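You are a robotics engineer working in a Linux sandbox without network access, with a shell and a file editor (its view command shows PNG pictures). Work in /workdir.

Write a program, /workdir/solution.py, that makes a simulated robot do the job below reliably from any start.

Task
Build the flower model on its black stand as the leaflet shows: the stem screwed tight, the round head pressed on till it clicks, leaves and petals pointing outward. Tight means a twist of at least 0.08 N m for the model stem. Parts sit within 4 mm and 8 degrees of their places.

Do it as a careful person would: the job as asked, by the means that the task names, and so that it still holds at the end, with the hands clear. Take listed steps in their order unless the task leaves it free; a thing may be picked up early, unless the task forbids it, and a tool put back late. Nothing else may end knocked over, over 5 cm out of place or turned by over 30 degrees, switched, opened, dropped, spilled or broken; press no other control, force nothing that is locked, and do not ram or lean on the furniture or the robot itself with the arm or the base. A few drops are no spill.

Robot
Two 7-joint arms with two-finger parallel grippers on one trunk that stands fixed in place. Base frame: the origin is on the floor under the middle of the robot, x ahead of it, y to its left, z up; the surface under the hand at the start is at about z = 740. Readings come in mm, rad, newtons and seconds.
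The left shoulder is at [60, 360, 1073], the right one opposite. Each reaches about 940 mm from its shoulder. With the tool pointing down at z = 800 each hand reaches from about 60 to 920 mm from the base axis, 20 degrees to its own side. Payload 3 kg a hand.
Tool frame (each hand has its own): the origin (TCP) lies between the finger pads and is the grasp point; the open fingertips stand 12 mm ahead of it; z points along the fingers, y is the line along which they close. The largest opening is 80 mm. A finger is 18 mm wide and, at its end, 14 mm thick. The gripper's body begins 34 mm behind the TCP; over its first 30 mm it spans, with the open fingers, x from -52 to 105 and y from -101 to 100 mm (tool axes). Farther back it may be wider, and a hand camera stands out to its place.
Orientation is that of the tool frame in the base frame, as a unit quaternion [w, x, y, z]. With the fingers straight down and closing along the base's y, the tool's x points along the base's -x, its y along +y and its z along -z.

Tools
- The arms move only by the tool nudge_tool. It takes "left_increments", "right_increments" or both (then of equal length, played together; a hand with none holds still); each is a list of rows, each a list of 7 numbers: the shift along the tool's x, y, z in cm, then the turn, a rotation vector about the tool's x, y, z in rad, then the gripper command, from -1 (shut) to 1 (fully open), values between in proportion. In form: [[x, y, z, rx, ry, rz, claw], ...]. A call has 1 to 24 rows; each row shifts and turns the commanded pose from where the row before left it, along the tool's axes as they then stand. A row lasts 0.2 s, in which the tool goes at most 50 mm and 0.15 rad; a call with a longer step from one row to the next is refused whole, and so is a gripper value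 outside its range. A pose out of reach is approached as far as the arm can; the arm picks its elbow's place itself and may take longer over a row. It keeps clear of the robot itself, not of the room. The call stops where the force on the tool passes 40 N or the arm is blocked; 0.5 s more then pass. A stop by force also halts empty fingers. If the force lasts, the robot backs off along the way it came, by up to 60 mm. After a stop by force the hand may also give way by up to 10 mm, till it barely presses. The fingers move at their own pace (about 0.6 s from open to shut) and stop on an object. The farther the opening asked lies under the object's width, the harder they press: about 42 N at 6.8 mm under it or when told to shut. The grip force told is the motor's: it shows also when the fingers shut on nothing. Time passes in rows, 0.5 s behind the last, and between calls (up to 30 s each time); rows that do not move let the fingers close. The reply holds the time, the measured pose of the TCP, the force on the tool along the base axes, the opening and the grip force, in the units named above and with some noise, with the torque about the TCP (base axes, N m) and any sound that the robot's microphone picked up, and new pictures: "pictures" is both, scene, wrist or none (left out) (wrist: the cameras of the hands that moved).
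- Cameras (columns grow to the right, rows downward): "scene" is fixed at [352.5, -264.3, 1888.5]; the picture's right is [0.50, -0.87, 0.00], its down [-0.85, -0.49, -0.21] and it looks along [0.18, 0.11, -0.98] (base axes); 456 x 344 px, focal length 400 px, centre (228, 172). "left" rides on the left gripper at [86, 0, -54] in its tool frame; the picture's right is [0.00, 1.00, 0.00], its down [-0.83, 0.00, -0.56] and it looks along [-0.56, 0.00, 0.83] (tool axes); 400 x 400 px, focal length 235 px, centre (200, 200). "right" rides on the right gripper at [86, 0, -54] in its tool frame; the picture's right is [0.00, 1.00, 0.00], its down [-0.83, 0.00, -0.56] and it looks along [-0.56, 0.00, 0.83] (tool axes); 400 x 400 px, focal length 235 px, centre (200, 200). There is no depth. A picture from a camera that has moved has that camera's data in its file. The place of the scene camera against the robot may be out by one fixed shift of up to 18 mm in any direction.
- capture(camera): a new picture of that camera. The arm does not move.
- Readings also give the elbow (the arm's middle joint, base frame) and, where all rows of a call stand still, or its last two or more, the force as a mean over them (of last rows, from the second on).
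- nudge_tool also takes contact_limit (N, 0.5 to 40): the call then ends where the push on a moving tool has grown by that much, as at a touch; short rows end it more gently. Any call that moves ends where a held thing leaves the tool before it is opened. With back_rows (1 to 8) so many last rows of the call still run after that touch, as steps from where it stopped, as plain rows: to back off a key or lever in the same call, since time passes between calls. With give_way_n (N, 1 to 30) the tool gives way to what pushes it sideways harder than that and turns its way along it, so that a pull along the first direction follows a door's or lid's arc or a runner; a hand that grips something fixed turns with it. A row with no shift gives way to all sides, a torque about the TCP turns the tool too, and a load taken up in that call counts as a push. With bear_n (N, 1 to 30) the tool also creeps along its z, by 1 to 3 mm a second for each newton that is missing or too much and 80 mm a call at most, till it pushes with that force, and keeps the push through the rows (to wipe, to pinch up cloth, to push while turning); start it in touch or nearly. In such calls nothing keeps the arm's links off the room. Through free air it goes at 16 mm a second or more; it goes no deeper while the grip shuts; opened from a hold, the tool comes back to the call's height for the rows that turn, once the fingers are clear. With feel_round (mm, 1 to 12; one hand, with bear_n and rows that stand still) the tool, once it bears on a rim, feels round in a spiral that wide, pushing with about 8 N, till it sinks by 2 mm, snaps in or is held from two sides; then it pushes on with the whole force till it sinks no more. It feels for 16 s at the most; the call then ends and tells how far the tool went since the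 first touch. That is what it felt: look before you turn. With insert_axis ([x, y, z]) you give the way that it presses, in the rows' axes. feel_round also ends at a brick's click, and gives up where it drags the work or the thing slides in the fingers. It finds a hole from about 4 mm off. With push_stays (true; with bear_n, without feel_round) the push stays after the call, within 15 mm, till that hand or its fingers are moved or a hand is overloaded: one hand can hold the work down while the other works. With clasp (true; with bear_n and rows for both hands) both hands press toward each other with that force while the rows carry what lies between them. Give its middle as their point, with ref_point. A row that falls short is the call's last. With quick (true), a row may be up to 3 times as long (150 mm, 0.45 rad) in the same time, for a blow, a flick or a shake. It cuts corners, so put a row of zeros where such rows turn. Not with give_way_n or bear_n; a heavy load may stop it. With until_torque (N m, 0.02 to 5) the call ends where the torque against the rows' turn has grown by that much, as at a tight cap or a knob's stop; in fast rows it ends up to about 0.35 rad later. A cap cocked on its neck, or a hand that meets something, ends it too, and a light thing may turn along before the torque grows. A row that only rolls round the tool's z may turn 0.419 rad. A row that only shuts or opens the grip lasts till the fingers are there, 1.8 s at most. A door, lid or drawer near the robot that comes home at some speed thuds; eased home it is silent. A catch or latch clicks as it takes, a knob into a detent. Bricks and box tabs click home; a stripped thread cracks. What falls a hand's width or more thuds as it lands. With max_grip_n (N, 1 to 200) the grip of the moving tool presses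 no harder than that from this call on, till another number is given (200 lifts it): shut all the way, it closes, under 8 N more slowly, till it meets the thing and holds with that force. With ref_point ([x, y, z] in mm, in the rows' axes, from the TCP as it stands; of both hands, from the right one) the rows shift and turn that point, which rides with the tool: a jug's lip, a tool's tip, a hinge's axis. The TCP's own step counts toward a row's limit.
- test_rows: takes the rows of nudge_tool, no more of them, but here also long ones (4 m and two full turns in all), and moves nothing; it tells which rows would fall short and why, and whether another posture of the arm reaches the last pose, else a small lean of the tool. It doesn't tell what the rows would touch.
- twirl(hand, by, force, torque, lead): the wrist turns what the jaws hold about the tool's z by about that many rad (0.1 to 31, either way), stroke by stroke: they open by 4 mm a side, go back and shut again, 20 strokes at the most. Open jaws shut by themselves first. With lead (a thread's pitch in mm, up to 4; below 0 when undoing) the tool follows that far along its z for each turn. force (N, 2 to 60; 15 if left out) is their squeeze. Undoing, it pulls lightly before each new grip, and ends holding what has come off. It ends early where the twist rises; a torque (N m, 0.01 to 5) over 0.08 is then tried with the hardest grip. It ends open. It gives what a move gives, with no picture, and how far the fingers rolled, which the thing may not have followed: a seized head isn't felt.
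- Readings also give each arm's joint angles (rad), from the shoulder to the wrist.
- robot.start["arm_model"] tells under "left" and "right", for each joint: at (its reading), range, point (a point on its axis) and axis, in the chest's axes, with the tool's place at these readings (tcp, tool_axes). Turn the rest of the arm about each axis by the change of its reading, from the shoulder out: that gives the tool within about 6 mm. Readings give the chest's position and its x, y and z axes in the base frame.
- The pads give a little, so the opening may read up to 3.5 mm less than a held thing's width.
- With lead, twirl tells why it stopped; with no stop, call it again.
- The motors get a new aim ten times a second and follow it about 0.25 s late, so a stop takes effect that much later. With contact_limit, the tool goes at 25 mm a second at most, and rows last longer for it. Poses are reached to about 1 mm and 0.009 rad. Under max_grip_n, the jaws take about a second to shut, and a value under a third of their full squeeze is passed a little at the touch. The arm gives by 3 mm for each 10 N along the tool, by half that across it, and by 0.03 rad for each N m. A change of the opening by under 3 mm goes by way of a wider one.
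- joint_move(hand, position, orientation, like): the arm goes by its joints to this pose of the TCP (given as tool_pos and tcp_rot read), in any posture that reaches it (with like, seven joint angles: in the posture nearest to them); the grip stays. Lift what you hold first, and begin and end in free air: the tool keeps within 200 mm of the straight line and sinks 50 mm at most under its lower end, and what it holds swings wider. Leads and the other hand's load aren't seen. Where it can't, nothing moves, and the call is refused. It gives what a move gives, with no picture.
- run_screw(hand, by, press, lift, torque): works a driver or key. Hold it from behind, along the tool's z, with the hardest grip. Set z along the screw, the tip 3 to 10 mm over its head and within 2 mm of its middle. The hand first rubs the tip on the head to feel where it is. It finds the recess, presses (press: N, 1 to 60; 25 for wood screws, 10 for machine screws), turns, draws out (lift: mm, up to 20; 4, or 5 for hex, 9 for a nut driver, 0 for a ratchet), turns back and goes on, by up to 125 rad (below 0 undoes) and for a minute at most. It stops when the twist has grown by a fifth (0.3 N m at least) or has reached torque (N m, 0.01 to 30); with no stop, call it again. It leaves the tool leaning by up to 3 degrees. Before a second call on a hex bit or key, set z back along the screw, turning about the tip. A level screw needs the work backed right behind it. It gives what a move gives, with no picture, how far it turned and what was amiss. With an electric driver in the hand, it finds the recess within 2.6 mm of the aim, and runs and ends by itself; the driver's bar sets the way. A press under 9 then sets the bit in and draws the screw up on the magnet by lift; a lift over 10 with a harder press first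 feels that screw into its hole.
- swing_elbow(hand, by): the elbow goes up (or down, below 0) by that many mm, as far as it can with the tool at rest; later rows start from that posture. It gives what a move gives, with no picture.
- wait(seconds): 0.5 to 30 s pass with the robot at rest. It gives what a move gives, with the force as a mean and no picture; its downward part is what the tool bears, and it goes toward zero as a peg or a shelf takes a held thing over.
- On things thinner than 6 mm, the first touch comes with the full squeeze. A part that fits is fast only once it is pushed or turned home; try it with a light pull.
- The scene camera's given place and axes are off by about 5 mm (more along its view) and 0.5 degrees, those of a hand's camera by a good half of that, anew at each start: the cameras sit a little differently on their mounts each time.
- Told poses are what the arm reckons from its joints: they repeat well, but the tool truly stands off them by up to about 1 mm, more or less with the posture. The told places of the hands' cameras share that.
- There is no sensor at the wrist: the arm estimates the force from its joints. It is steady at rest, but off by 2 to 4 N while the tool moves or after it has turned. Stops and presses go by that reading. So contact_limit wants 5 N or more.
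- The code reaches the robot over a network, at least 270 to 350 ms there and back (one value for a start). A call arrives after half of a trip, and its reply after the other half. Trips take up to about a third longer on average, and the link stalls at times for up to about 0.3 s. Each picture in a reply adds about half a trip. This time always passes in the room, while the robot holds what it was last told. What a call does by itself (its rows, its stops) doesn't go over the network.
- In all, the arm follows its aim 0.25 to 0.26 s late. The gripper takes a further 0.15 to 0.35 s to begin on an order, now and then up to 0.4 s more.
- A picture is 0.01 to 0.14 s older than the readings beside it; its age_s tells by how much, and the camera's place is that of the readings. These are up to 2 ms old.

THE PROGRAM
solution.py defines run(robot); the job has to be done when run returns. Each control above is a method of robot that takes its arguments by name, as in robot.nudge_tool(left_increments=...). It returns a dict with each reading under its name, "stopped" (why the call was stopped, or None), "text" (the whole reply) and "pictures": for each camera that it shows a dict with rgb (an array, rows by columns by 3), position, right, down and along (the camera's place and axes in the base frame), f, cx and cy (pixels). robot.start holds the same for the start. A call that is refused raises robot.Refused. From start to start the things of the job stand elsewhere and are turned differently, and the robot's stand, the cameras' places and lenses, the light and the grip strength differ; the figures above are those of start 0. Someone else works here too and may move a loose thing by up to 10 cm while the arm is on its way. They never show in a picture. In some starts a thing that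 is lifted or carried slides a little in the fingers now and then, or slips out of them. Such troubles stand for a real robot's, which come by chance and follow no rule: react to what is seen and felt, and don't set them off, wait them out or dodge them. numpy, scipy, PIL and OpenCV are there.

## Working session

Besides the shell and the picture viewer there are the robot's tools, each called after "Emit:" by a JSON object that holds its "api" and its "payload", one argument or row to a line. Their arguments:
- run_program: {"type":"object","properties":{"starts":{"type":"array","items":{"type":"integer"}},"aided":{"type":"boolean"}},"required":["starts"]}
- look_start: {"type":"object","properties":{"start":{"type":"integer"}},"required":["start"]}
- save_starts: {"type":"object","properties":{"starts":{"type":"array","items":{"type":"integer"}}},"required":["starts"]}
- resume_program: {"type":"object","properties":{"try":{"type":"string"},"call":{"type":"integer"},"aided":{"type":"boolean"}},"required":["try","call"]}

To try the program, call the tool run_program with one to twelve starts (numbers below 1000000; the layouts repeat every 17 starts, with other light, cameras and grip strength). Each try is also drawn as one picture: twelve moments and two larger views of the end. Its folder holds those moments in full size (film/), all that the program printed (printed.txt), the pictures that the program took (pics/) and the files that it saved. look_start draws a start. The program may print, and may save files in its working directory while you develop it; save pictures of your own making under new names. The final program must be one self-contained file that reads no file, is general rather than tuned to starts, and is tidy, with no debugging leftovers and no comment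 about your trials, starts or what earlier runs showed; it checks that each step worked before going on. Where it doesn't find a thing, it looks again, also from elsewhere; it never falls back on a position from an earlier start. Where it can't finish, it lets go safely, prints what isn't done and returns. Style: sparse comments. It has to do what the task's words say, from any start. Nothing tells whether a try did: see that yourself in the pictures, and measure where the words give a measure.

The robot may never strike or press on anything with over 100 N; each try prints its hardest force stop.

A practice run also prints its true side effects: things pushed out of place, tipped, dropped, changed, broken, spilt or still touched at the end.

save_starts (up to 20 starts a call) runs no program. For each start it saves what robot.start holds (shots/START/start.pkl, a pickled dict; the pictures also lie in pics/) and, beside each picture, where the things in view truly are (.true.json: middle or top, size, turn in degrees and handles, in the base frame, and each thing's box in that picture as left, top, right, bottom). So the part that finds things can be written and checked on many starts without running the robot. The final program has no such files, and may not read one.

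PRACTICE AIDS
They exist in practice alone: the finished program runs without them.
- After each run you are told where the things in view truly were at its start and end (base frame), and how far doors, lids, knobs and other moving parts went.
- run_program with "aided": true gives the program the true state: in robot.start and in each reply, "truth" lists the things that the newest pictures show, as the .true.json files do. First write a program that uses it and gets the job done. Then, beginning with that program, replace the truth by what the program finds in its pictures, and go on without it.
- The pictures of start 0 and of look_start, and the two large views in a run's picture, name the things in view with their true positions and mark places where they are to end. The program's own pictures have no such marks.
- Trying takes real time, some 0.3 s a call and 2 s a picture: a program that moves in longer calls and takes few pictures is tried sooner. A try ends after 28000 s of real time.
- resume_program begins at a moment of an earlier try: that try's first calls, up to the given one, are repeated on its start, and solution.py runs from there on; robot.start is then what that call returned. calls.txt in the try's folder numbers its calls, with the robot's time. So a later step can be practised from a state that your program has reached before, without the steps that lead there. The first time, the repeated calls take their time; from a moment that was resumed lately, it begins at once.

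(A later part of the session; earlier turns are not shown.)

```bash
cd /workdir && ls -la . src dev tmp runs && cat src/a_geom.py src/b_shapes.py
```

```text
.:
total 68
drwxr-xr-x  9 agent agent  4096 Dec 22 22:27 .
drwxr-xr-x 22 root  root   4096 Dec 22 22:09 ..
drwxr-xr-x  2 agent agent  4096 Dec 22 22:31 dev
drwxr-xr-x  2 agent agent  4096 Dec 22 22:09 pics
drwxr-xr-x  9 agent agent  4096 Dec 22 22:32 runs
drwxr-xr-x 19 agent agent  4096 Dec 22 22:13 shots
-rw-r--r--  1 agent agent 32495 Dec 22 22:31 solution.py
drwxr-xr-x  2 agent agent  4096 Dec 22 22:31 src
drwxr-xr-x  3 agent agent  4096 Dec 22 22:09 start0
drwxr-xr-x  2 agent agent  4096 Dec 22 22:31 tmp

dev:
total 52
drwxr-xr-x 2 agent agent 4096 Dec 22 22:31 .
drwxr-xr-x 9 agent agent 4096 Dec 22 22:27 ..
-rw-r--r-- 1 agent agent 4100 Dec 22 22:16 base0.py
-rw-r--r-- 1 agent agent 1384 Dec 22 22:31 lib.py
-rw-r--r-- 1 agent agent  620 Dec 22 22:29 mkshapes.py
-rw-r--r-- 1 agent agent  694 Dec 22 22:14 mont.py
-rw-r--r-- 1 agent agent  820 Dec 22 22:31 rec.py
-rw-r--r-- 1 agent agent 5990 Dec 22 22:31 shapefit.py
-rw-r--r-- 1 agent agent  795 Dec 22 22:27 shapes0.py
-rw-r--r-- 1 agent agent  544 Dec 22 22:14 tab.py
-rw-r--r-- 1 agent agent 1461 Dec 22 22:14 u.py

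runs:
total 36
drwxr-xr-x 9 agent agent 4096 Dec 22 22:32 .
drwxr-xr-x 9 agent agent 4096 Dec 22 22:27 ..
drwxr-xr-x 3 agent agent 4096 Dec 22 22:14 002_start1
drwxr-xr-x 4 agent agent 4096 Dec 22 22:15 003_start0
drwxr-xr-x 4 agent agent 4096 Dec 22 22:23 004_start14
drwxr-xr-x 4 agent agent 4096 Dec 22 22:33 005_start0
drwxr-xr-x 4 agent agent 4096 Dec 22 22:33 005_start14
drwxr-xr-x 4 agent agent 4096 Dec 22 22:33 005_start15
drwxr-xr-x 4 agent agent 4096 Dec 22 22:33 005_start3

src:
total 48
drwxr-xr-x 2 agent agent  4096 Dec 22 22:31 .
drwxr-xr-x 9 agent agent  4096 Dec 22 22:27 ..
-rw-r--r-- 1 agent agent  5358 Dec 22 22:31 a_geom.py
-rw-r--r-- 1 agent agent  4164 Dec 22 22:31 b_shapes.py
-rw-r--r-- 1 agent agent 11099 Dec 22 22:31 c_vision.py
-rw-r--r-- 1 agent agent  7064 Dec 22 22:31 e_arms.py
-rw-r--r-- 1 agent agent  2972 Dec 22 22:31 f_robot.py

tmp:
total 11092
drwxr-xr-x 2 agent agent    4096 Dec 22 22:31 .
drwxr-xr-x 9 agent agent    4096 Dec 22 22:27 ..
-rw-r--r-- 1 agent agent  477897 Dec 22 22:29 a.png
-rw-r--r-- 1 agent agent     512 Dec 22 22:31 a.py
-rw-r--r-- 1 agent agent 3833317 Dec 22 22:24 b.png
-rw-r--r-- 1 agent agent    1681 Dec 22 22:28 left14.pkl
-rw-r--r-- 1 agent agent 2513868 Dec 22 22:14 m0.png
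-rw-r--r-- 1 agent agent 2016184 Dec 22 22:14 m12.png
-rw-r--r-- 1 agent agent 2486188 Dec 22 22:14 m6.png
-rw-r--r-- 1 agent agent    2281 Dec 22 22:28 right14.pkl
-rw-r--r-- 1 agent agent    1009 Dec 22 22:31 run_survey.py
"""Builds the flower model. Units: mm, rad, N; poses are 4 x 4 matrices in the base frame."""
import cv2
import numpy as np
from scipy.linalg import block_diag
from scipy.spatial import ConvexHull, cKDTree
from scipy.spatial.distance import cdist
from scipy.spatial.transform import Rotation

TABLE = 740.0
HANDS = ("left", "right")
OTHER = {"left": "right", "right": "left"}
UP = np.array([0.0, 0.0, 1.0])
DEG = np.pi / 180


# ---------------------------------------------------------------- geometry

def norm(v):
    return np.linalg.norm(v, axis=-1)


def unit(v):
    v = np.asarray(v, float)
    return v / np.maximum(norm(v), 1e-9)[..., None]


def wrap(angle, period=2 * np.pi):
    return (angle + period / 2) % period - period / 2


def spin(w):
    return cv2.Rodrigues(np.array(w, float))[0]


def rotvec(R):
    return Rotation.from_matrix(R[:3, :3]).as_rotvec()


def pose(p=(0, 0, 0), R=None):
    T = np.eye(4)
    T[:3, 3] = p
    if R is not None:
        T[:3, :3] = R[:3, :3]
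    return T


def shift(x=0.0, y=0.0, z=0.0):
    return pose((x, y, z))


def rx(angle):
    return pose(R=spin([angle, 0, 0]))


def ry(angle):
    return pose(R=spin([0, angle, 0]))


def rz(angle):
    return pose(R=spin([0, 0, angle]))


def inv(T):
    return pose(-T[:3, 3] @ T[:3, :3], T[:3, :3].T)


def carry(T, X):
    return np.asarray(X, float) @ T[:3, :3].T + T[:3, 3]


def twist(d):
    return pose(d[:3], spin(d[3:]))


def untwist(T):
    return np.r_[T[:3, 3], rotvec(T)]


def apart(A, B):
    return norm(A[:3, 3] - B[:3, 3]), norm(rotvec(A.T[:3, :3] @ B[:3, :3]))


def blend(A, B, t):
    return A @ twist(untwist(inv(A) @ B) * t)


def yaw_of(T):
    return np.arctan2(T[1, 0], T[0, 0])


def tilt_of(T):
    return np.arccos(np.clip(T[2, 2], -1, 1))


def align(a, b):
    """The least turn that takes direction a to b."""
    axis = np.cross(a, b)
    return pose(R=spin(unit(axis) * np.arctan2(norm(axis), np.dot(a, b))))


def grid(*axes):
    return np.stack(np.meshgrid(*axes, indexing="ij"), -1).reshape(-1, len(axes))


class Mesh:
    """Triangles in pieces of (vertices, faces, colour), with the edges between them."""

    def __init__(self, *pieces):
        self.pieces = pieces
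        first = np.cumsum([0] + [len(p[0]) for p in pieces])
        self.V = np.vstack([p[0] for p in pieces])
        self.F = np.vstack([np.array(p[1]) + n for p, n in zip(pieces, first)])
        self.piece = np.concatenate([[i] * len(p[1]) for i, p in enumerate(pieces)])
        self.colour = np.array([p[2] for p in pieces])[self.piece]
        owner = {(f[k], f[(k + 1) % 3]): i for i, f in enumerate(self.F.tolist()) for k in range(3)}
        self.E = np.array(list(owner))
        self.sides = np.array([(i, owner.get((b, a), -1)) for (a, b), i in owner.items()])
        self.middle = (self.V.min(0) + self.V.max(0)) / 2
        self.radius = norm(self.V - self.middle).max()
        self.clouds = {}

    def cloud(self, gap):
        """Points about gap apart on the surface, and their colours."""
        if gap not in self.clouds:
            rng = np.random.default_rng(0)
            tri = self.V[self.F]
            area = norm(np.cross(tri[:, 1] - tri[:, 0], tri[:, 2] - tri[:, 0]))
            face = rng.choice(len(area), int(4 * area.sum() / gap ** 2) + 20, p=area / area.sum())
            X = np.einsum("nk,nkd->nd", rng.dirichlet([1, 1, 1], len(face)), tri[face])
            keep = np.unique(np.round(X / gap), axis=0, return_index=True)[1]
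            self.clouds[gap] = X[keep], self.colour[face[keep]]
        return self.clouds[gap]


def loft(rings, colour):
    """A closed skin over rings that run anticlockwise about the way they follow each other."""
    rings = np.array(rings, float)
    m, n = rings.shape[:2]
    faces = []
    for j in range(n):
        k = (j + 1) % n
        for i in range(0, (m - 1) * n, n):
            faces += [(i + j, i + k, i + n + k), (i + j, i + n + k, i + n + j)]
        faces += [(m * n, k, j), (m * n + 1, (m - 1) * n + j, (m - 1) * n + k)]
    return np.vstack([rings.reshape(-1, 3), rings[0].mean(0), rings[-1].mean(0)]), faces, colour


def circle(r, z, n=20):
    a = np.arange(n) * 2 * np.pi / n
    r = r * (1 + (np.pi / n) ** 2 / 3)
    return np.stack([r * np.cos(a), r * np.sin(a), z + 0 * a], 1)


def oblong(x0, x1, y0, y1, z):
    return np.array([[x1, y0, z], [x1, y1, z], [x0, y1, z], [x0, y0, z]], float)


def lathe(profile, colour, n=20):
    return loft([circle(r, z, n) for r, z in profile], colour)


def block(profile, colour):
    return loft([oblong(-x, x, -y, y, z) for x, y, z in profile], colour)


def patch(ring, colour):
    return ring, [(0, i, i + 1) for i in range(1, len(ring) - 1)], colour


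def blade(stations, thickness, colour):
    """A cupped sheet; a station is the midrib's x and z, the half width and the rim's lift."""
    s = np.array(stations, float)
    rib = np.stack([s[:, 0], 0 * s[:, 0], s[:, 1]], 1)
    normal = np.cross(unit(np.gradient(rib, axis=0)), [0, 1, 0])
    across = np.array([1, 0.5, 0, -0.5, -1, -1, -0.5, 0, 0.5, 1])[:, None]
    side = np.repeat([0.5, -0.5], 5)[:, None] * thickness
    return loft([c + across * [0, w, 0] + (across ** 2 * lift + side) * n
                 for c, n, (w, lift) in zip(rib, normal, s[:, 2:])], colour)


def placed(T, piece):
    return (carry(T, piece[0]),) + piece[1:]


# ---------------------------------------------------------------- shapes

GREEN, LIME, PINK, PURPLE, YELLOW, WOOD, CREAM, BLACK, HOLE, WHITE, GREY = range(11)
FIFTH = 72 * DEG
PETAL_BLADE = [
    (2, 23.8, 5.9, -1.6), (9, 28.7, 5.3, -1.7), (16, 33.7, 6.5, -1.8), (22, 37.7, 9.2, -1.6),
    (28, 41.3, 13.3, -1), (35, 45, 20.8, 0.5), (43, 48.7, 25.6, 2.2), (52, 52.3, 28.2, 3.5),
    (61, 55.2, 29.1, 4), (69, 56.9, 26.9, 3.6), (76, 57.4, 22.1, 2.4), (81, 57.5, 16.4, 1.2),
    (84.5, 57.4, 10.6, 0.2), (87.7, 56.8, 1.6, 0)]
LEAF_BLADE = [
    (2, 21.5, 8.1, -0.1), (9, 23.2, 7.3, 0.9), (16, 24.9, 7.9, 1.8), (22, 26.5, 9.8, 2.5),
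    (29, 28.5, 13.6, 3.4), (37, 31.1, 20, 4.3), (45, 34.3, 27.4, 5.2), (53, 36.7, 27.3, 5.4),
    (62, 38.5, 25.3, 5), (71, 39.8, 21.3, 4.4), (80, 40.7, 15.8, 3.5), (89, 41.5, 9.4, 2.5),
    (96, 42.1, 4, 1.8), (103.2, 42.9, 1, 0)]
SEPAL_BLADE = [
    (12, 2.5, 4.7, -0.7), (17, 3.2, 4.6, -0.2), (22, 3.8, 6.6, 0.4), (26, 4.4, 10, 0.8),
    (30, 5, 11.9, 1.2), (34, 5.6, 12, 1.4), (38, 6.1, 10.7, 1.4), (42, 6.4, 8.6, 1.2),
    (46, 6.8, 5.9, 0.9), (50, 7.1, 3.2, 0.5), (53, 7.3, 1.9, 0.2), (54.4, 7.3, 1.1, 0)]
LEAF_SLOTS = [rz(k * np.pi) @ shift(42, 0, 22) for k in range(2)]
PETAL_SLOTS = [rz(k * FIFTH) @ shift(31.2) for k in range(5)]
STAMEN_HOLES = [rz((k + 0.5) * FIFTH) @ shift(23.6) for k in range(5)]

SHAPES = {
    "stand": Mesh(block([(85, 60, 0), (85, 60, 22)], BLACK), patch(oblong(-50, 50, -54.2, -38.3, 22.3), WHITE),
                  lathe([(4.4, 22), (4.4, 33), (3, 35)], GREY, 10),
                  *[placed(T, patch(oblong(-2.35, 2.35, -9.4, 9.4, 0.05), HOLE)) for T in LEAF_SLOTS]),
    "leaf": Mesh(block([(0.8, 7.6, -12), (2, 9, -9), (2, 9, 0), (3.7, 9.7, 0), (3.7, 9.7, 23.7)], GREEN),
                 blade(LEAF_BLADE, 2.7, GREEN)),
    "stem": Mesh(lathe([(13.6, 0), (13.8, 14), (9, 18), (9, 78), (5, 78), (5, 105.7), (3.4, 108)], GREEN)),
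    "sepal": Mesh(lathe([(13, 0), (13, 15.8)], GREEN), patch(circle(5.2, 15.85, 12), HOLE),
                  *[placed(rz(k * FIFTH), blade(SEPAL_BLADE, 2.35, GREEN)) for k in range(5)]),
    "head": Mesh(lathe([(10, -31), (26, -26.2), (39.4, -15.6), (39.85, 0)], LIME, 40),
                 lathe([(6.9, 0), (6.9, 20.6), (5.3, 24)], LIME),
                 *[placed(T, patch(oblong(-2.2, 2.2, -6.2, 6.2, 0.05), HOLE)) for T in PETAL_SLOTS],
                 *[placed(T, patch(circle(3.1, 0.05, 12), HOLE)) for T in STAMEN_HOLES]),
    "pod": Mesh(lathe([(11.3, 0), (13.4, 6.3), (13.4, 28), (7, 40)], GREEN), patch(circle(3.1, 40.05, 12), HOLE)),
    "petal": Mesh(block([(0.9, 4.7, -12), (2.1, 5.9, -9), (2.1, 5.9, 0), (3.7, 6.7, 0), (3.7, 6.7, 23.7)], PINK),
                  blade(PETAL_BLADE, 2.3, PINK)),
    "stamen": Mesh(lathe([(1.6, -11), (2.9, -8), (2.9, 0), (5, 0), (5, 3), (2.6, 5.8), (2.6, 46.3)], CREAM, 12),
                   lathe([(3.2, 46.3), (6, 49.3), (6, 65.8), (2.4, 69)], YELLOW, 12)),
    "stigma": Mesh(lathe([(1.6, -10.7), (2.9, -8), (2.9, 0), (6, 0), (6, 1.5), (3.4, 7.5), (3.4, 35.5)], LIME, 12),
                   lathe([(4.3, 35.5), (8.9, 39.4), (8.9, 50.3), (6.3, 52.4)], PURPLE)),
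    "board": Mesh(block([(95, 135, 0), (95, 135, 18)], WOOD)),
    "rack": Mesh(block([(80, 135, 0), (80, 135, 18)], WOOD)),
    "leaflet": Mesh(placed(shift(z=4) @ ry(30 * DEG), loft([oblong(0, 3, -210, 210, z) for z in (0, 297)], WHITE))),
}

DOWN = ry(np.pi)
CAMERA = shift(86.2, 0, -54.1) @ ry(-34.2 * DEG) @ rz(np.pi / 2)
PAD = loft([oblong(-8.5, 8.5, 0, 9.5, z) for z in (-5.5, 11.3)], BLACK)
FINGER = Mesh(PAD, loft([oblong(-10.5, 10.5, 11, 25.5, -36), oblong(-10.5, 10.5, 12, 25, -23),
                         oblong(-9, 9, 8, 15.5, -5.5), oblong(-8.5, 8.5, 9.5, 14.5, 11.3)], GREY))
PALM = Mesh(block([(28, 96, -105), (22, 101, -50), (19, 99, -39), (17, 90, -34)], GREY),
            loft([oblong(-52, -29, -17, 17, z) for z in (-81, -44)], BLACK),
            placed(CAMERA, block([(17, 11.5, -25), (17, 11.5, 0)], BLACK)),
            loft([oblong(28, 38, -5, 5, -98), oblong(72, 92, -5, 5, -72)], BLACK))


def hand_shapes(width):
    return (PALM, np.eye(4)), (FINGER, shift(y=width / 2)), (FINGER, rz(np.pi) @ shift(y=width / 2))
```

```bash
cd /workdir && cat src/c_vision.py
```

```text
# ---------------------------------------------------------------- fitting shapes to pictures

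class Body:
    """A shape at a pose; while a hand holds it, the pose is in that hand's tool frame."""

    def __init__(self, kind, T, mesh=None, hand=None):
        self.kind, self.T, self.hand = kind, T, hand
        self.mesh = mesh or SHAPES[kind]
        self.match = 0.0
        self.seen = 0

    def at(self, tools):
        return tools[self.hand] @ self.T if self.hand else self.T

    def middle(self):
        return carry(self.T, self.mesh.middle)


def likeness(colour, rgb):
    """How much white-balanced pixels look like a colour: about 1 on it and 0 off it."""
    log = np.log(rgb + 4)
    a, b = log[..., 0] - log[..., 1], log[..., 2] - log[..., 1]
    if colour in (BLACK, HOLE):
        return -log[..., 1] / 0.6
    if colour == WHITE:
        return log[..., 1] / 0.6
    if colour == GREEN:
        m = np.minimum(-a / 0.4, (b - 2 * a + 0.1) / 0.5)
    elif colour == LIME:
        m = np.minimum(np.minimum(-b / 0.7, (0.12 - a) / 0.28), (2 * a - b + 0.25) / 0.5)
    elif colour == PINK:
        m = np.minimum((a + b) / 0.32, a / 0.2)
    elif colour == PURPLE:
        m = np.minimum(a / 0.45, (b + 0.05) / 0.35)
    elif colour == YELLOW:
        m = np.minimum((-b - 0.35) / 0.6, (a + 0.1) / 0.3)
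    elif colour == WOOD:
        m = np.minimum(np.minimum(a / 0.2, -b / 0.28), (b + 1.1) / 0.4)
    else:
        m = np.minimum(1.2 - np.hypot(a, b) / 0.35, (log[..., 1] - 3.6) / 0.7)
    return np.clip(m, 0, 1)


class Lens:
    """What is learnt of one camera: its colour gains and how it truly sits on its mount."""

    def __init__(self):
        self.gain = np.ones(3, np.float32)
        self.T = np.eye(4)


class View:
    def __init__(self, picture, lens, tools, widths, hand=None):
        self.raw, self.lens, self.tools, self.widths = picture["rgb"], lens, dict(tools), dict(widths)
        u, _, vt = np.linalg.svd(np.stack([picture[k] for k in ("right", "down", "along")], 1))
        self.told = tools[hand] @ CAMERA if hand else pose(picture["position"], u @ vt)
        self.hand = hand
        self.f, self.centre = picture["f"], np.array([picture["cx"], picture["cy"]]) - 0.5
        self.size = np.array(self.raw.shape[1::-1])
        self.T = np.eye(4)

    def camera(self):
        return self.told @ self.lens.T @ self.T

    def rgb(self):
        return cv2.GaussianBlur(self.raw.astype(np.float32), (0, 0), 0.55) * self.lens.gain

    def pixels(self, Xc):
        return Xc[..., :2] / np.maximum(Xc[..., 2:], 1) * self.f + self.centre

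    def project(self, X):
        return self.pixels(carry(inv(self.camera()), X))

    def inside(self, uv, margin=0):
        return ((uv >= margin) & (uv <= self.size - 1 - margin)).all(-1)

    def hands(self):
        return [Body("hand", self.tools[h] @ T, mesh) for h in HANDS for mesh, T in hand_shapes(self.widths[h])]


def sample(image, uv):
    flat = uv.reshape(-1, 2).astype(np.float32)
    rows = np.vstack([flat, np.zeros((-len(flat) % 1024 + 1024, 2), np.float32)]).reshape(-1, 1024, 2)
    out = cv2.remap(image, rows, None, cv2.INTER_LINEAR, borderMode=cv2.BORDER_REPLICATE)
    return out.reshape((-1,) + image.shape[2:])[:len(flat)].reshape(uv.shape[:-1] + image.shape[2:])


class Drawn:
    """A body as one view sees it."""

    def __init__(self, body, view):
        self.mesh = mesh = body.mesh
        self.T = inv(view.camera()) @ body.at(view.tools)
        self.X = carry(self.T, mesh.V)
        self.uv = view.pixels(self.X)
        tri, z = self.uv[mesh.F], self.X[mesh.F, 2]
        a, b = tri[:, 1] - tri[:, 0], tri[:, 2] - tri[:, 0]
        self.front = (a[:, 0] * b[:, 1] - a[:, 1] * b[:, 0] < -1e-6) & (z.min(1) > 8)
        self.faces = np.flatnonzero(self.front)
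        self.tri, self.z = tri[self.front], z[self.front]
        self.low, self.high = self.tri.min(1), self.tri.max(1)

    def nearest(self, uv):
        """Depth and face of the surface at each pixel (inf and -1 off the body)."""
        depth, face = np.full(len(uv), np.inf), np.full(len(uv), -1)
        if not len(self.faces):
            return depth, face
        near = np.flatnonzero(((uv >= self.low.min(0)) & (uv <= self.high.max(0))).all(1))
        u, v = uv[near, :1], uv[near, 1:]
        i, j = np.nonzero((u >= self.low[:, 0]) & (u <= self.high[:, 0])
                          & (v >= self.low[:, 1]) & (v <= self.high[:, 1]))
        i = near[i]
        d = self.tri[j] - uv[i, None]
        w = d[:, [2, 0, 1], 0] * d[:, [1, 2, 0], 1] - d[:, [1, 2, 0], 0] * d[:, [2, 0, 1], 1]
        hit = (w >= 0).all(1)
        i, j, w = i[hit], j[hit], w[hit]
        z = w.sum(1) / (w / self.z[j]).sum(1)
        order = np.argsort(-z)
        depth[i[order]], face[i[order]] = z[order], self.faces[j[order]]
        return depth, face

    def outline(self, view, others, gap):
        """Visible points of the contour: edge, share along it, pixel, outward normal, colour."""
        mesh = self.mesh
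        edges = np.flatnonzero(self.front[mesh.sides[:, 0]] & ~np.append(self.front, False)[mesh.sides[:, 1]])
        along = self.uv[mesh.E[edges, 1]] - self.uv[mesh.E[edges, 0]]
        length = np.minimum(norm(along), 400)
        ends = np.cumsum(length)
        at = np.arange(gap / 2, length.sum(), gap)
        k = np.searchsorted(ends, at)
        edge, t = edges[k], (1 - (ends[k] - at) / length[k])[:, None]
        X = self.X[mesh.E[edge, 0]] * (1 - t) + self.X[mesh.E[edge, 1]] * t
        uv, normal = view.pixels(X), unit(along[k, ::-1] * [-1, 1])
        own = mesh.sides[edge, 0]
        colour, n = mesh.colour[own], len(uv)
        depth, face = self.nearest(np.vstack([uv - 0.3 * normal, uv + 2 * normal]))
        flat = mesh.sides[edge, 1] < 0
        ok = view.inside(uv, 4) & (colour != GREY) & (face[:n] >= 0) & (mesh.piece[face[:n]] == mesh.piece[own])
        ok &= (face[n:] < 0) | (mesh.colour[face[n:]] != colour) & (flat | (depth[n:] > X[:, 2]))
        probes = np.vstack([uv - 2 * normal, uv + 2.5 * normal])
        for other in others:
            depth, face = other.nearest(probes)
            ok &= (depth[:n] > X[:, 2] - 0.5) & (depth[n:] > X[:, 2] - 3)
            ok &= (face[n:] < 0) | (other.mesh.colour[face[n:]] != colour) | flat
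        return edge[ok], t[ok], uv[ok], normal[ok], colour[ok]


def find_edges(rgb, uv, normal, colour, reach):
    """Along each normal, the offset at which the colour ends, and how plainly it does."""
    half = int(2 * reach) + 10
    s = np.arange(-half, half + 1) * 0.5
    line = uv[:, None] + s[:, None] * normal[:, None]
    aside = (normal[:, ::-1] * [-0.7, 0.7])[:, None]
    strip = (sample(rgb, line + aside) + sample(rgb, line - aside)) / 2
    like = np.zeros(strip.shape[:2], np.float32)
    for c in np.unique(colour):
        like[colour == c] = likeness(c, strip[colour == c])
    kernel = np.float32([[1, 2, 3, 3, 2, 0, -2, -3, -3, -2, -1]]) / 11
    step = cv2.filter2D(like, -1, kernel, borderType=cv2.BORDER_REPLICATE)
    score = np.tanh(1.2 * step) * (1 - 0.5 * (s / reach) ** 2)
    k = np.argmax(np.where(abs(s) <= reach, score, -1), 1)
    row = np.arange(len(k))
    plain = np.clip(step[row, k] / 0.35 - 0.4, 0, 1)
    change = unit(strip[row, k + 4] - strip[row, k - 4])
    near = k[:, None] + np.arange(-6, 7)
    slope = np.einsum("nkc,nc->nk", strip[row[:, None], near + 1] - strip[row[:, None], near - 1], change)
    peak = 3 + np.argmax(slope[:, 3:-3], 1)
    weight = np.maximum(slope - 0.45 * slope[row, peak, None], 1e-6) * (abs(np.arange(13) - peak[:, None]) <= 3)
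    return (weight * s[near]).sum(1) / weight.sum(1), plain


def spread(move, turn, frame=np.eye(4)):
    """The stiffness of a pose known to within move (mm) and turn (degrees) in a frame of its body."""
    back = inv(frame)
    A = np.kron(np.eye(2), back[:3, :3])
    A[:3, 3:] = np.cross(back[:3, 3], back[:3, :3].T).T
    A /= np.r_[np.broadcast_to(move, 3), np.broadcast_to(turn, 3) * DEG][:, None]
    return A.T @ A


def fit(free, views, others=(), reaches=(8, 5, 3, 2), wobble=0.5, lenses=()):
    """Moves bodies till their contours lie on the edges in the views.

    free maps each body to the spread of its pose. Each view's pose may give by about
    wobble, and the mounts of the given lenses are adjusted too. Sets match and seen of the bodies.
    """
    errors = dict(free)
    errors.update({view: spread(wobble, 0.25 * wobble) for view in views if wobble})
    errors.update({lens: spread(3, 0.5) for lens in lenses})
    slot = {thing: slice(6 * i, 6 * i + 6) for i, thing in enumerate(errors)}
    prior = {thing: thing.T if thing in free else np.eye(4) for thing in errors}
    stiffness = block_diag(*errors.values())
    images = [view.rgb() for view in views]
    fixed = [[Drawn(b, view) for b in list(others) + view.hands() if b not in free] for view in views]
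    for reach in reaches:
        found = []
        for view, rgb, around in zip(views, images, fixed):
            drawn = {body: Drawn(body, view) for body in free}
            for body, d in drawn.items():
                rest = around + [o for o in drawn.values() if o is not d]
                edge, t, uv, normal, colour = d.outline(view, rest, 2.0 if reach < 5 else 3.0)
                if len(edge):
                    offset, plain = find_edges(rgb, uv, normal, colour, reach)
                    X = body.mesh.V[body.mesh.E[edge, 0]] * (1 - t) + body.mesh.V[body.mesh.E[edge, 1]] * t
                    found.append((body, view, X, uv + offset[:, None] * normal, normal, plain))
        for scale in (0.5, 0.35, 0.25):
            H = stiffness.copy()
            g = -stiffness @ np.concatenate([untwist(inv(prior[thing]) @ thing.T) for thing in errors])
            tally = {body: {} for body in free}
            for body, view, X, target, normal, plain in found:
                T = inv(view.camera()) @ body.at(view.tools)
                Xc = carry(T, X)
                miss = ((target - view.pixels(Xc)) * normal).sum(1)
                pull = np.c_[normal, -(normal * Xc[:, :2]).sum(1) / Xc[:, 2]] * view.f / Xc[:, 2:]
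                J = np.zeros((len(X), len(g)))
                J[:, slot[body]] = np.c_[pull @ T[:3, :3], np.cross(X, pull @ T[:3, :3])]
                for thing in (view, view.lens):
                    if thing in slot:
                        J[:, slot[thing]] = -np.c_[pull, np.cross(Xc, pull)]
                weight = plain / (1 + (miss / (scale * reach)) ** 2) ** 1.5 / (0.3 + 0.15 * reach) ** 2
                H += J.T @ (J * weight[:, None])
                g += J.T @ (weight * miss)
                tally[body][view] = np.sum((abs(miss) < 1) & (plain > 0.3)), len(X)
            step = np.linalg.solve(H, g)
            for thing in errors:
                thing.T = thing.T @ twist(step[slot[thing]])
    covariance = np.linalg.inv(H)
    for body in free:
        good, body.seen = np.sum([(0, 0)] + list(tally[body].values()), 0)
        body.match = good / max(body.seen, 12)
        body.tally, body.error = tally[body], covariance[slot[body], slot[body]]
```

```bash
cd /workdir && cat src/e_arms.py src/f_robot.py; cat dev/lib.py dev/rec.py tmp/run_survey.py dev/u.py
```

```text
# ---------------------------------------------------------------- the arms and the room they need

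class Arm:
    """Kinematics of one arm; the left one mirrors the right."""

    UPPER, FORE, WRIST = np.array([82.5, 0, 316]), np.array([-82.5, 0, 384]), np.array([-88.0, 0, 207])
    BALLS = np.array([65, 65, 65, 68, 68, 62, 62, 60, 50, 45, 55, 55, 55, 52, 50.0])

    def __init__(self, hand, start):
        model = start["arm_model"][hand]
        self.shoulder = np.add(model["point"][0], start["chest position"])
        self.low, self.high = np.transpose(model["range"])
        self.side = np.sign(model["axis"][0][2])
        self.signs = np.array([self.side, 1] * 3 + [self.side])

    def forward(self, q):
        """The tool's pose, and the middles of the balls that cover the links."""
        a = q * self.signs
        upper = pose(self.shoulder) @ rz(a[0]) @ ry(a[1]) @ rz(a[2])
        elbow = upper @ pose(self.UPPER) @ ry(a[3])
        fore = elbow @ pose(self.FORE) @ rz(a[4])
        tool = fore @ ry(a[5]) @ pose(self.WRIST) @ rz(a[6])
        bulge = [(0, y * self.side, z) for y, z in
                 ((0, -324), (0, -254), (0, -184), (45, -124), (75, -64), (75, 0), (0, 0))]
        return tool, np.vstack([carry(upper, np.outer([120, 220, 300], UP)), carry(elbow, [(0, 55, 0), (0, -55, 0)]),
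                                carry(fore, bulge), carry(tool, np.outer([-212, -165, -130], UP))])

    def postures(self, T, wall):
        """All sound joint angles for a tool pose, each with a cost."""
        last = np.arange(self.low[6] + 0.1, self.high[6] - 0.1, 0.035) * self.side
        last, branch = np.tile(last, 2), np.repeat([1, -1], len(last))
        R = T[:3, :3] @ Rotation.from_euler("z", -last[:, None]).as_matrix()
        wrist = T[:3, 3] - self.shoulder - R @ self.WRIST
        a, b = norm(self.UPPER), norm(self.FORE)
        bend = (norm(wrist) ** 2 - a * a - b * b) / (2 * a * b)
        q4 = 0.467 + np.arccos(np.clip(bend, -1, 1))
        w4 = self.FORE + Rotation.from_euler("y", -q4[:, None]).apply(self.UPPER)
        w6 = np.einsum("nji,nj->ni", R, wrist)
        lean = w4[:, 2] / np.hypot(w6[:, 0], w6[:, 2])
        ok = (bend < 0.975) & (abs(lean) < 1)
        if not ok.any():
            return np.zeros((0, 7)), np.zeros(0)
        R, q4, w4, w6, last = R[ok], q4[ok], w4[ok], w6[ok], last[ok]
        q6 = wrap(branch[ok] * np.arccos(lean[ok]) - np.arctan2(w6[:, 0], w6[:, 2]))
        q5 = wrap(np.arctan2(0, w4[:, 0]) - np.arctan2(w6[:, 1], np.cos(q6) * w6[:, 0] + np.sin(q6) * w6[:, 2]))
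        R = R @ Rotation.from_euler("YZY", -np.c_[q6, q5, q4]).as_matrix()
        flip = np.where(R[:, 2, 0] < 0, 1, -1)
        q = np.c_[np.arctan2(flip * R[:, 1, 2], flip * R[:, 0, 2]), flip * np.arccos(np.clip(R[:, 2, 2], -1, 1)),
                  np.arctan2(flip * R[:, 2, 1], -flip * R[:, 2, 0]), q4, q5, q6, last] * self.signs
        slack = np.minimum(q - self.low, self.high - q)
        room = wall - (self.shoulder[1] + R[:, 1] @ self.UPPER + 55 * abs(R[:, 1, 1]) + 68)
        cost = (8 * R[:, 2, 1] ** 2 + 0.3 * q[:, 2] ** 2 + 0.25 * q[:, 4] ** 2 + 0.02 * (q[:, 6] + 0.8) ** 2
                + (np.maximum(0.45 - slack, 0) ** 2).sum(1) * 12 + np.maximum(1.2 - q4, 0) ** 2 * 8
                + np.maximum(1 - room / 60, 0) ** 2 * 3)
        ok = (slack.min(1) > 0.1) & (room > 12) & (abs(q[:, 4]) < 2) & (abs(R[:, 2, 1]) < 0.75)
        return q[ok], cost[ok]

    def follow(self, poses, wall, like=None):
        """The best postures for poses passed in one go, and their cost; None if there are none."""
        options = []
        for T in poses:
            options.append(self.postures(T, wall))
            if not len(options[-1][0]):
                return None
        chain, total = [options[0][0]], options[0][1]
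        if like is not None:
            total = total + 50 * norm(chain[0] - like) ** 2
        for q, cost in options[1:]:
            gap = cdist(chain[-1], q)
            chain.append(q[gap.argmin(1)])
            total = total + cost[gap.argmin(1)] + np.where(gap.min(1) > 1.0, np.inf, 0)
        best = np.argmin(total)
        return ([q[best] for q in chain], total[best] / len(poses)) if np.isfinite(total[best]) else None


def boxes(*spans):
    spans = np.array(spans, float).reshape(-1, 3, 2)
    return spans.mean(2), np.ptp(spans, axis=2) / 2


FINGER_BOXES = boxes((-9, 9, 0, 14.5, -6, 12), (-9.5, 9.5, 8, 20, -14, -6), (-10.5, 10.5, 10, 25.5, -36, -14))
PALM_BOXES = boxes((-19, 19, -101, 101, -44, -34), (-30, 30, -103, 103, -160, -44), (-52, -28, -18, 18, -81, -43),
                   (28, 85, -6, 6, -100, -68), (-48, 48, -48, 48, -260, -105))
CAMERA_BOXES = boxes((-18, 18, -12.5, 12.5, -27, 1))
CORNERS = grid([-1, 1], [-1, 1], [-1, 1])


def box_gap(X, middle, half):
    if not len(X):
        return np.inf
    d = abs(X[:, None] - middle) - half
    return (norm(np.maximum(d, 0)) + np.minimum(d.max(2), 0)).min()


def finger_gap(X, width):
    X = X[norm(X) < 100]
    return box_gap(np.c_[X[:, 0], abs(X[:, 1]) - width / 2, X[:, 2]], *FINGER_BOXES)


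def palm_gap(X):
    X = X[(abs(X[:, 0] - 25) < 120) & (abs(X[:, 1]) < 140) & (X[:, 2] < 5)]
    return min(box_gap(X, *PALM_BOXES), box_gap(carry(inv(CAMERA), X), *CAMERA_BOXES))


def hand_corners(width):
    finger, palm, camera = [(middle[:, None] + half[:, None] * CORNERS).reshape(-1, 3)
                            for middle, half in (FINGER_BOXES, PALM_BOXES, CAMERA_BOXES)]
    finger = finger + [0, width / 2, 0]
    return np.vstack([finger, finger * [1, -1, 1], palm, carry(CAMERA, camera)])


def arm_gap(one, other):
    """The least distance between two arms, each given as (tool pose, ball middles, opening)."""
    ends = []
    for tool, balls, width in (one, other):
        X = np.vstack([balls] + [carry(tool @ T, mesh.cloud(18)[0]) for mesh, T in hand_shapes(width)])
        ends.append((X, np.r_[Arm.BALLS, np.full(len(X) - len(balls), 3)]))
    (A, ra), (B, rb) = ends
    return (cdist(A, B) - ra[:, None] - rb).min()


class Room:
    """What a hand must keep clear of: the table, the wall on the left and the given bodies."""

    def __init__(self, bodies, wall):
        self.wall = wall
        X = np.vstack([np.zeros((1, 3))] + [carry(b.T, b.mesh.cloud(3 if b.mesh.radius < 80 else 6)[0])
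                                            for b in bodies])
        self.X = X[X[:, 2] > TABLE + 1]
        self.tree = cKDTree(X)

    def hand_gap(self, T, width):
        corners = carry(T, hand_corners(width))
        low = corners[:, 2].min()
        X = carry(inv(T), self.X[self.X[:, 2] > low - 35])
        return min(low - TABLE, self.wall - corners[:, 1].max(), finger_gap(X, width), palm_gap(X), 35)

    def link_gap(self, balls):
        return (np.minimum(self.tree.query(balls, distance_upper_bound=150)[0], self.wall - balls[:, 1])
                - Arm.BALLS).min()

    def body_gap(self, mesh, T):
        X = carry(T, mesh.cloud(5)[0])
        return min(self.tree.query(X, distance_upper_bound=60)[0].min(), self.wall - X[:, 1].max(), 60)


# ---------------------------------------------------------------- driving the robot

class Trouble(Exception):
    """A step did not work; it may be tried again."""


class Driver:
    """Keeps the readings and the commanded poses, and turns poses into rows."""

    def __init__(self, robot):
        self.robot = robot
        self.arms = {h: Arm(h, robot.start) for h in HANDS}
        self.lenses = {name: Lens() for name in HANDS + ("scene",)}
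        self.tools, self.widths, self.joints, self.forces = {}, {}, {}, {}
        self.read(robot.start)
        self.aims = dict(self.tools)
        self.openings = dict(self.widths)

    def read(self, reply):
        self.reply = reply
        for h in HANDS:
            R = Rotation.from_quat(np.roll(reply[h + "_tcp_rot"], -1)).as_matrix()
            self.tools[h] = pose(reply[h + "_tool_pos"], R)
            self.widths[h] = reply[h + "_gripper_width"]
            self.joints[h] = np.array(reply[h + "_joint angles"])
            self.forces[h] = np.array(reply[h + "_ft_force"])

    def call(self, moved, control, **arguments):
        self.read(getattr(self.robot, control)(**arguments))
        if self.reply["stopped"] or control != "nudge_tool" or "bear_n" in arguments:
            self.aims[moved] = self.tools[moved]
        return not self.reply["stopped"]

    def view(self, camera, pictures=None):
        picture = (pictures or self.robot.capture(camera=camera)["pictures"])[camera]
        return View(picture, self.lenses[camera], self.tools, self.widths, camera if camera in HANDS else None)

    def line(self, hand, T, step=30.0, rest=0, **options):
        """Moves the commanded pose straight to T; False if the move was stopped."""
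        start = self.aims[hand]
        length, angle = apart(start, T)
        n = max(int(np.ceil(max(length / step, angle / 0.13))), 1)
        marks = [blend(start, T, i / n) for i in range(n + 1)] + [T] * rest
        claw = float(np.clip(self.openings[hand] / 40 - 1, -1, 1))
        rows = [(untwist(inv(a) @ b) / [10, 10, 10, 1, 1, 1]).tolist() + [claw] for a, b in zip(marks, marks[1:])]
        self.aims[hand] = T
        return all(self.call(hand, "nudge_tool", **{hand + "_increments": rows[i:i + 24]}, **options)
                   for i in range(0, len(rows), 24))

    def reach(self, hand, T, **options):
        """Like line, but makes up for how far the tool now stands off its commanded pose."""
        return self.line(hand, T @ inv(self.tools[hand]) @ self.aims[hand], **options)

    def jaws(self, hand, opening, **options):
        self.openings[hand] = opening
        return self.line(hand, self.aims[hand], **options)

    def swing(self, hand, q):
        T = self.arms[hand].forward(q)[0]
        quaternion = np.roll(Rotation.from_matrix(T[:3, :3]).as_quat(), 1)
        return self.call(hand, "joint_move", hand=hand, position=T[:3, 3].tolist(),
                         orientation=quaternion.tolist(), like=q.tolist())


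import sys; sys.path.insert(0,'/workdir/dev')
from u import *
for f in sorted('src/'+x for x in os.listdir('/workdir/src') if x.endswith('.py')):
    exec(compile(open('/workdir/'+f).read(),f,'exec'))
def tools_of(r):
    return {h:pose(r[h+'_tool_pos'],Rotation.from_quat(np.roll(r[h+'_tcp_rot'],-1)).as_matrix()) for h in HANDS},{h:r[h+'_gripper_width'] for h in HANDS}
def overlay(view,bodies,others=(),size=400,centre=None,rad=None,reach=2,gam=.65,plainonly=False):
    b=bodies[0]; c=carry(b.at(view.tools),b.mesh.middle) if centre is None else centre
    Xc=carry(inv(view.camera()),c); uv=view.pixels(Xc); k=size/2/((rad or b.mesh.radius*1.05)*view.f/Xc[2])
    M=np.array([[-k,0,size/2+k*uv[0]],[0,-k,size/2+k*uv[1]]])
    im=cv2.warpAffine((255*(view.raw/255.)**gam).astype(np.uint8),M,(size,size),flags=cv2.INTER_CUBIC)
    if plainonly: return im
    D={x:Drawn(x,view) for x in list(bodies)+[o for o in others if o not in bodies]+view.hands()}
    for x in bodies:
        e,t,p,n,col=D[x].outline(view,[d for y,d in D.items() if y is not x],2.0)
        if not len(e): continue
        off,pl=find_edges(view.rgb(),p,n,col,reach)
        for q,o,w in zip(p@M[:,:2].T+M[:,2],off,pl):
            cv2.circle(im,tuple((q*16).astype(int).tolist()),16,(0,0,255) if w<.3 else (0,255,255) if abs(o)<.5 else (255,255,0) if abs(o)<1 else (255,0,0),-1,cv2.LINE_AA,4)
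    return im

import pickle, time, traceback
np.set_printoptions(precision=2, suppress=True, linewidth=200)
class Rec:
    def __init__(s, robot):
        s._r = robot; s.start = robot.start; s.Refused = robot.Refused; s.log = [('start', {}, robot.start)]
    def __getattr__(s, name):
        def f(**k):
            try: r = getattr(s._r, name)(**k)
            except s.Refused as e:
                s.log.append((name, k, str(e))); print('REFUSED', len(s.log) - 1, name, e); raise
            s.log.append((name, k, r))
            if r.get('stopped'): print('   STOP', len(s.log) - 1, r['stopped'][:150])
            for key in r:
                if 'sound' in key or 'heard' in key: print('   SOUND', len(s.log) - 1, key, r[key])
            return r
        return f
    def save(s): pickle.dump(s.log, open('log.pkl', 'wb'))
def sight(eye, heading, dip):
    return pose(eye) @ rz(heading) @ ry(dip - 55.8 * DEG) @ DOWN @ pose(-CAMERA[:3, 3])
def run(robot):
    robot=Rec(robot); d=Driver(robot); t0=time.time()
    for h,ys in(('left',(30,270)),('right',(-220,-480))):
        for x,y,dip in((620,ys[0],62),(620,ys[1],62),(340,ys[0],75),(340,ys[1],75)):
            r=d.arms[h].follow([sight((x,y,1060),0,dip*DEG)],505); d.swing(h,r[0][0]); d.view(h)
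    if CAL:
        st=[t for t in robot.start['truth'] if t['name']=='model stand'][0]; c=np.array(st['centre'])
        for h in HANDS:
            home=d.joints[h]; Q=[]
            for az in range(0,360,60):
                a=(rz(az*DEG)@ry(55.8*DEG))[:3,0]; r=d.arms[h].follow([sight(c-a*215,az*DEG,55.8*DEG)],505)
                if r and r[1]<1: Q.append(r[0][0])
            for q in sorted(Q,key=lambda q:q[6]):
                d.swing(h,q); d.view(h)
            print(d.joints[h]-q,d.reply['time'])
            d.swing(h,home)
    robot.save(); print(t0,time.time()-t0)
import pickle, json, numpy as np, cv2, glob, os
from PIL import Image
np.set_printoptions(precision=2,suppress=True,linewidth=160)
def loadpic(path):
    p=json.load(open(path.replace('.png','.json')))
    p={k:(np.array(v,float) if isinstance(v,list) else v) for k,v in p.items()}
    p['rgb']=np.array(Image.open(path).convert('RGB')); return p
def ray(p,u,v):
    d=p['along']+p['right']*(u-p['cx'])/p['f']+p['down']*(v-p['cy'])/p['f']; return d/np.linalg.norm(d)
def onz(p,u,v,z):
    d=ray(p,u,v); return p['position']+d*(z-p['position'][2])/d[2]
def proj(p,X):
    d=np.asarray(X,float)-p['position']; z=d@p['along']
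    return np.stack([p['cx']+p['f']*(d@p['right'])/z,p['cy']+p['f']*(d@p['down'])/z],-1)
def tri(obs):
    A=np.zeros((3,3));b=np.zeros(3)
    for p,u,v in obs:
        d=ray(p,u,v);M=np.eye(3)-np.outer(d,d);A+=M;b+=M@p['position']
    return np.linalg.solve(A,b)
def start(s): return pickle.load(open(f'/workdir/shots/{s}/start.pkl','rb'))
def mont(ims,cols,out,labels=None):
    h=max(i.shape[0] for i in ims);w=max(i.shape[1] for i in ims)
    rows=(len(ims)+cols-1)//cols
    M=np.zeros((rows*h,cols*w,3),np.uint8)
    for k,i in enumerate(ims):
        i=np.ascontiguousarray(i)
        if i.ndim==2: i=np.dstack([i]*3)
        i=i.copy()
        if labels: cv2.putText(i,str(labels[k]),(3,14),0,0.5,(255,255,0),1,cv2.LINE_AA)
        M[k//cols*h:k//cols*h+i.shape[0],k%cols*w:k%cols*w+i.shape[1]]=i
    Image.fromarray(M).save(out)
```

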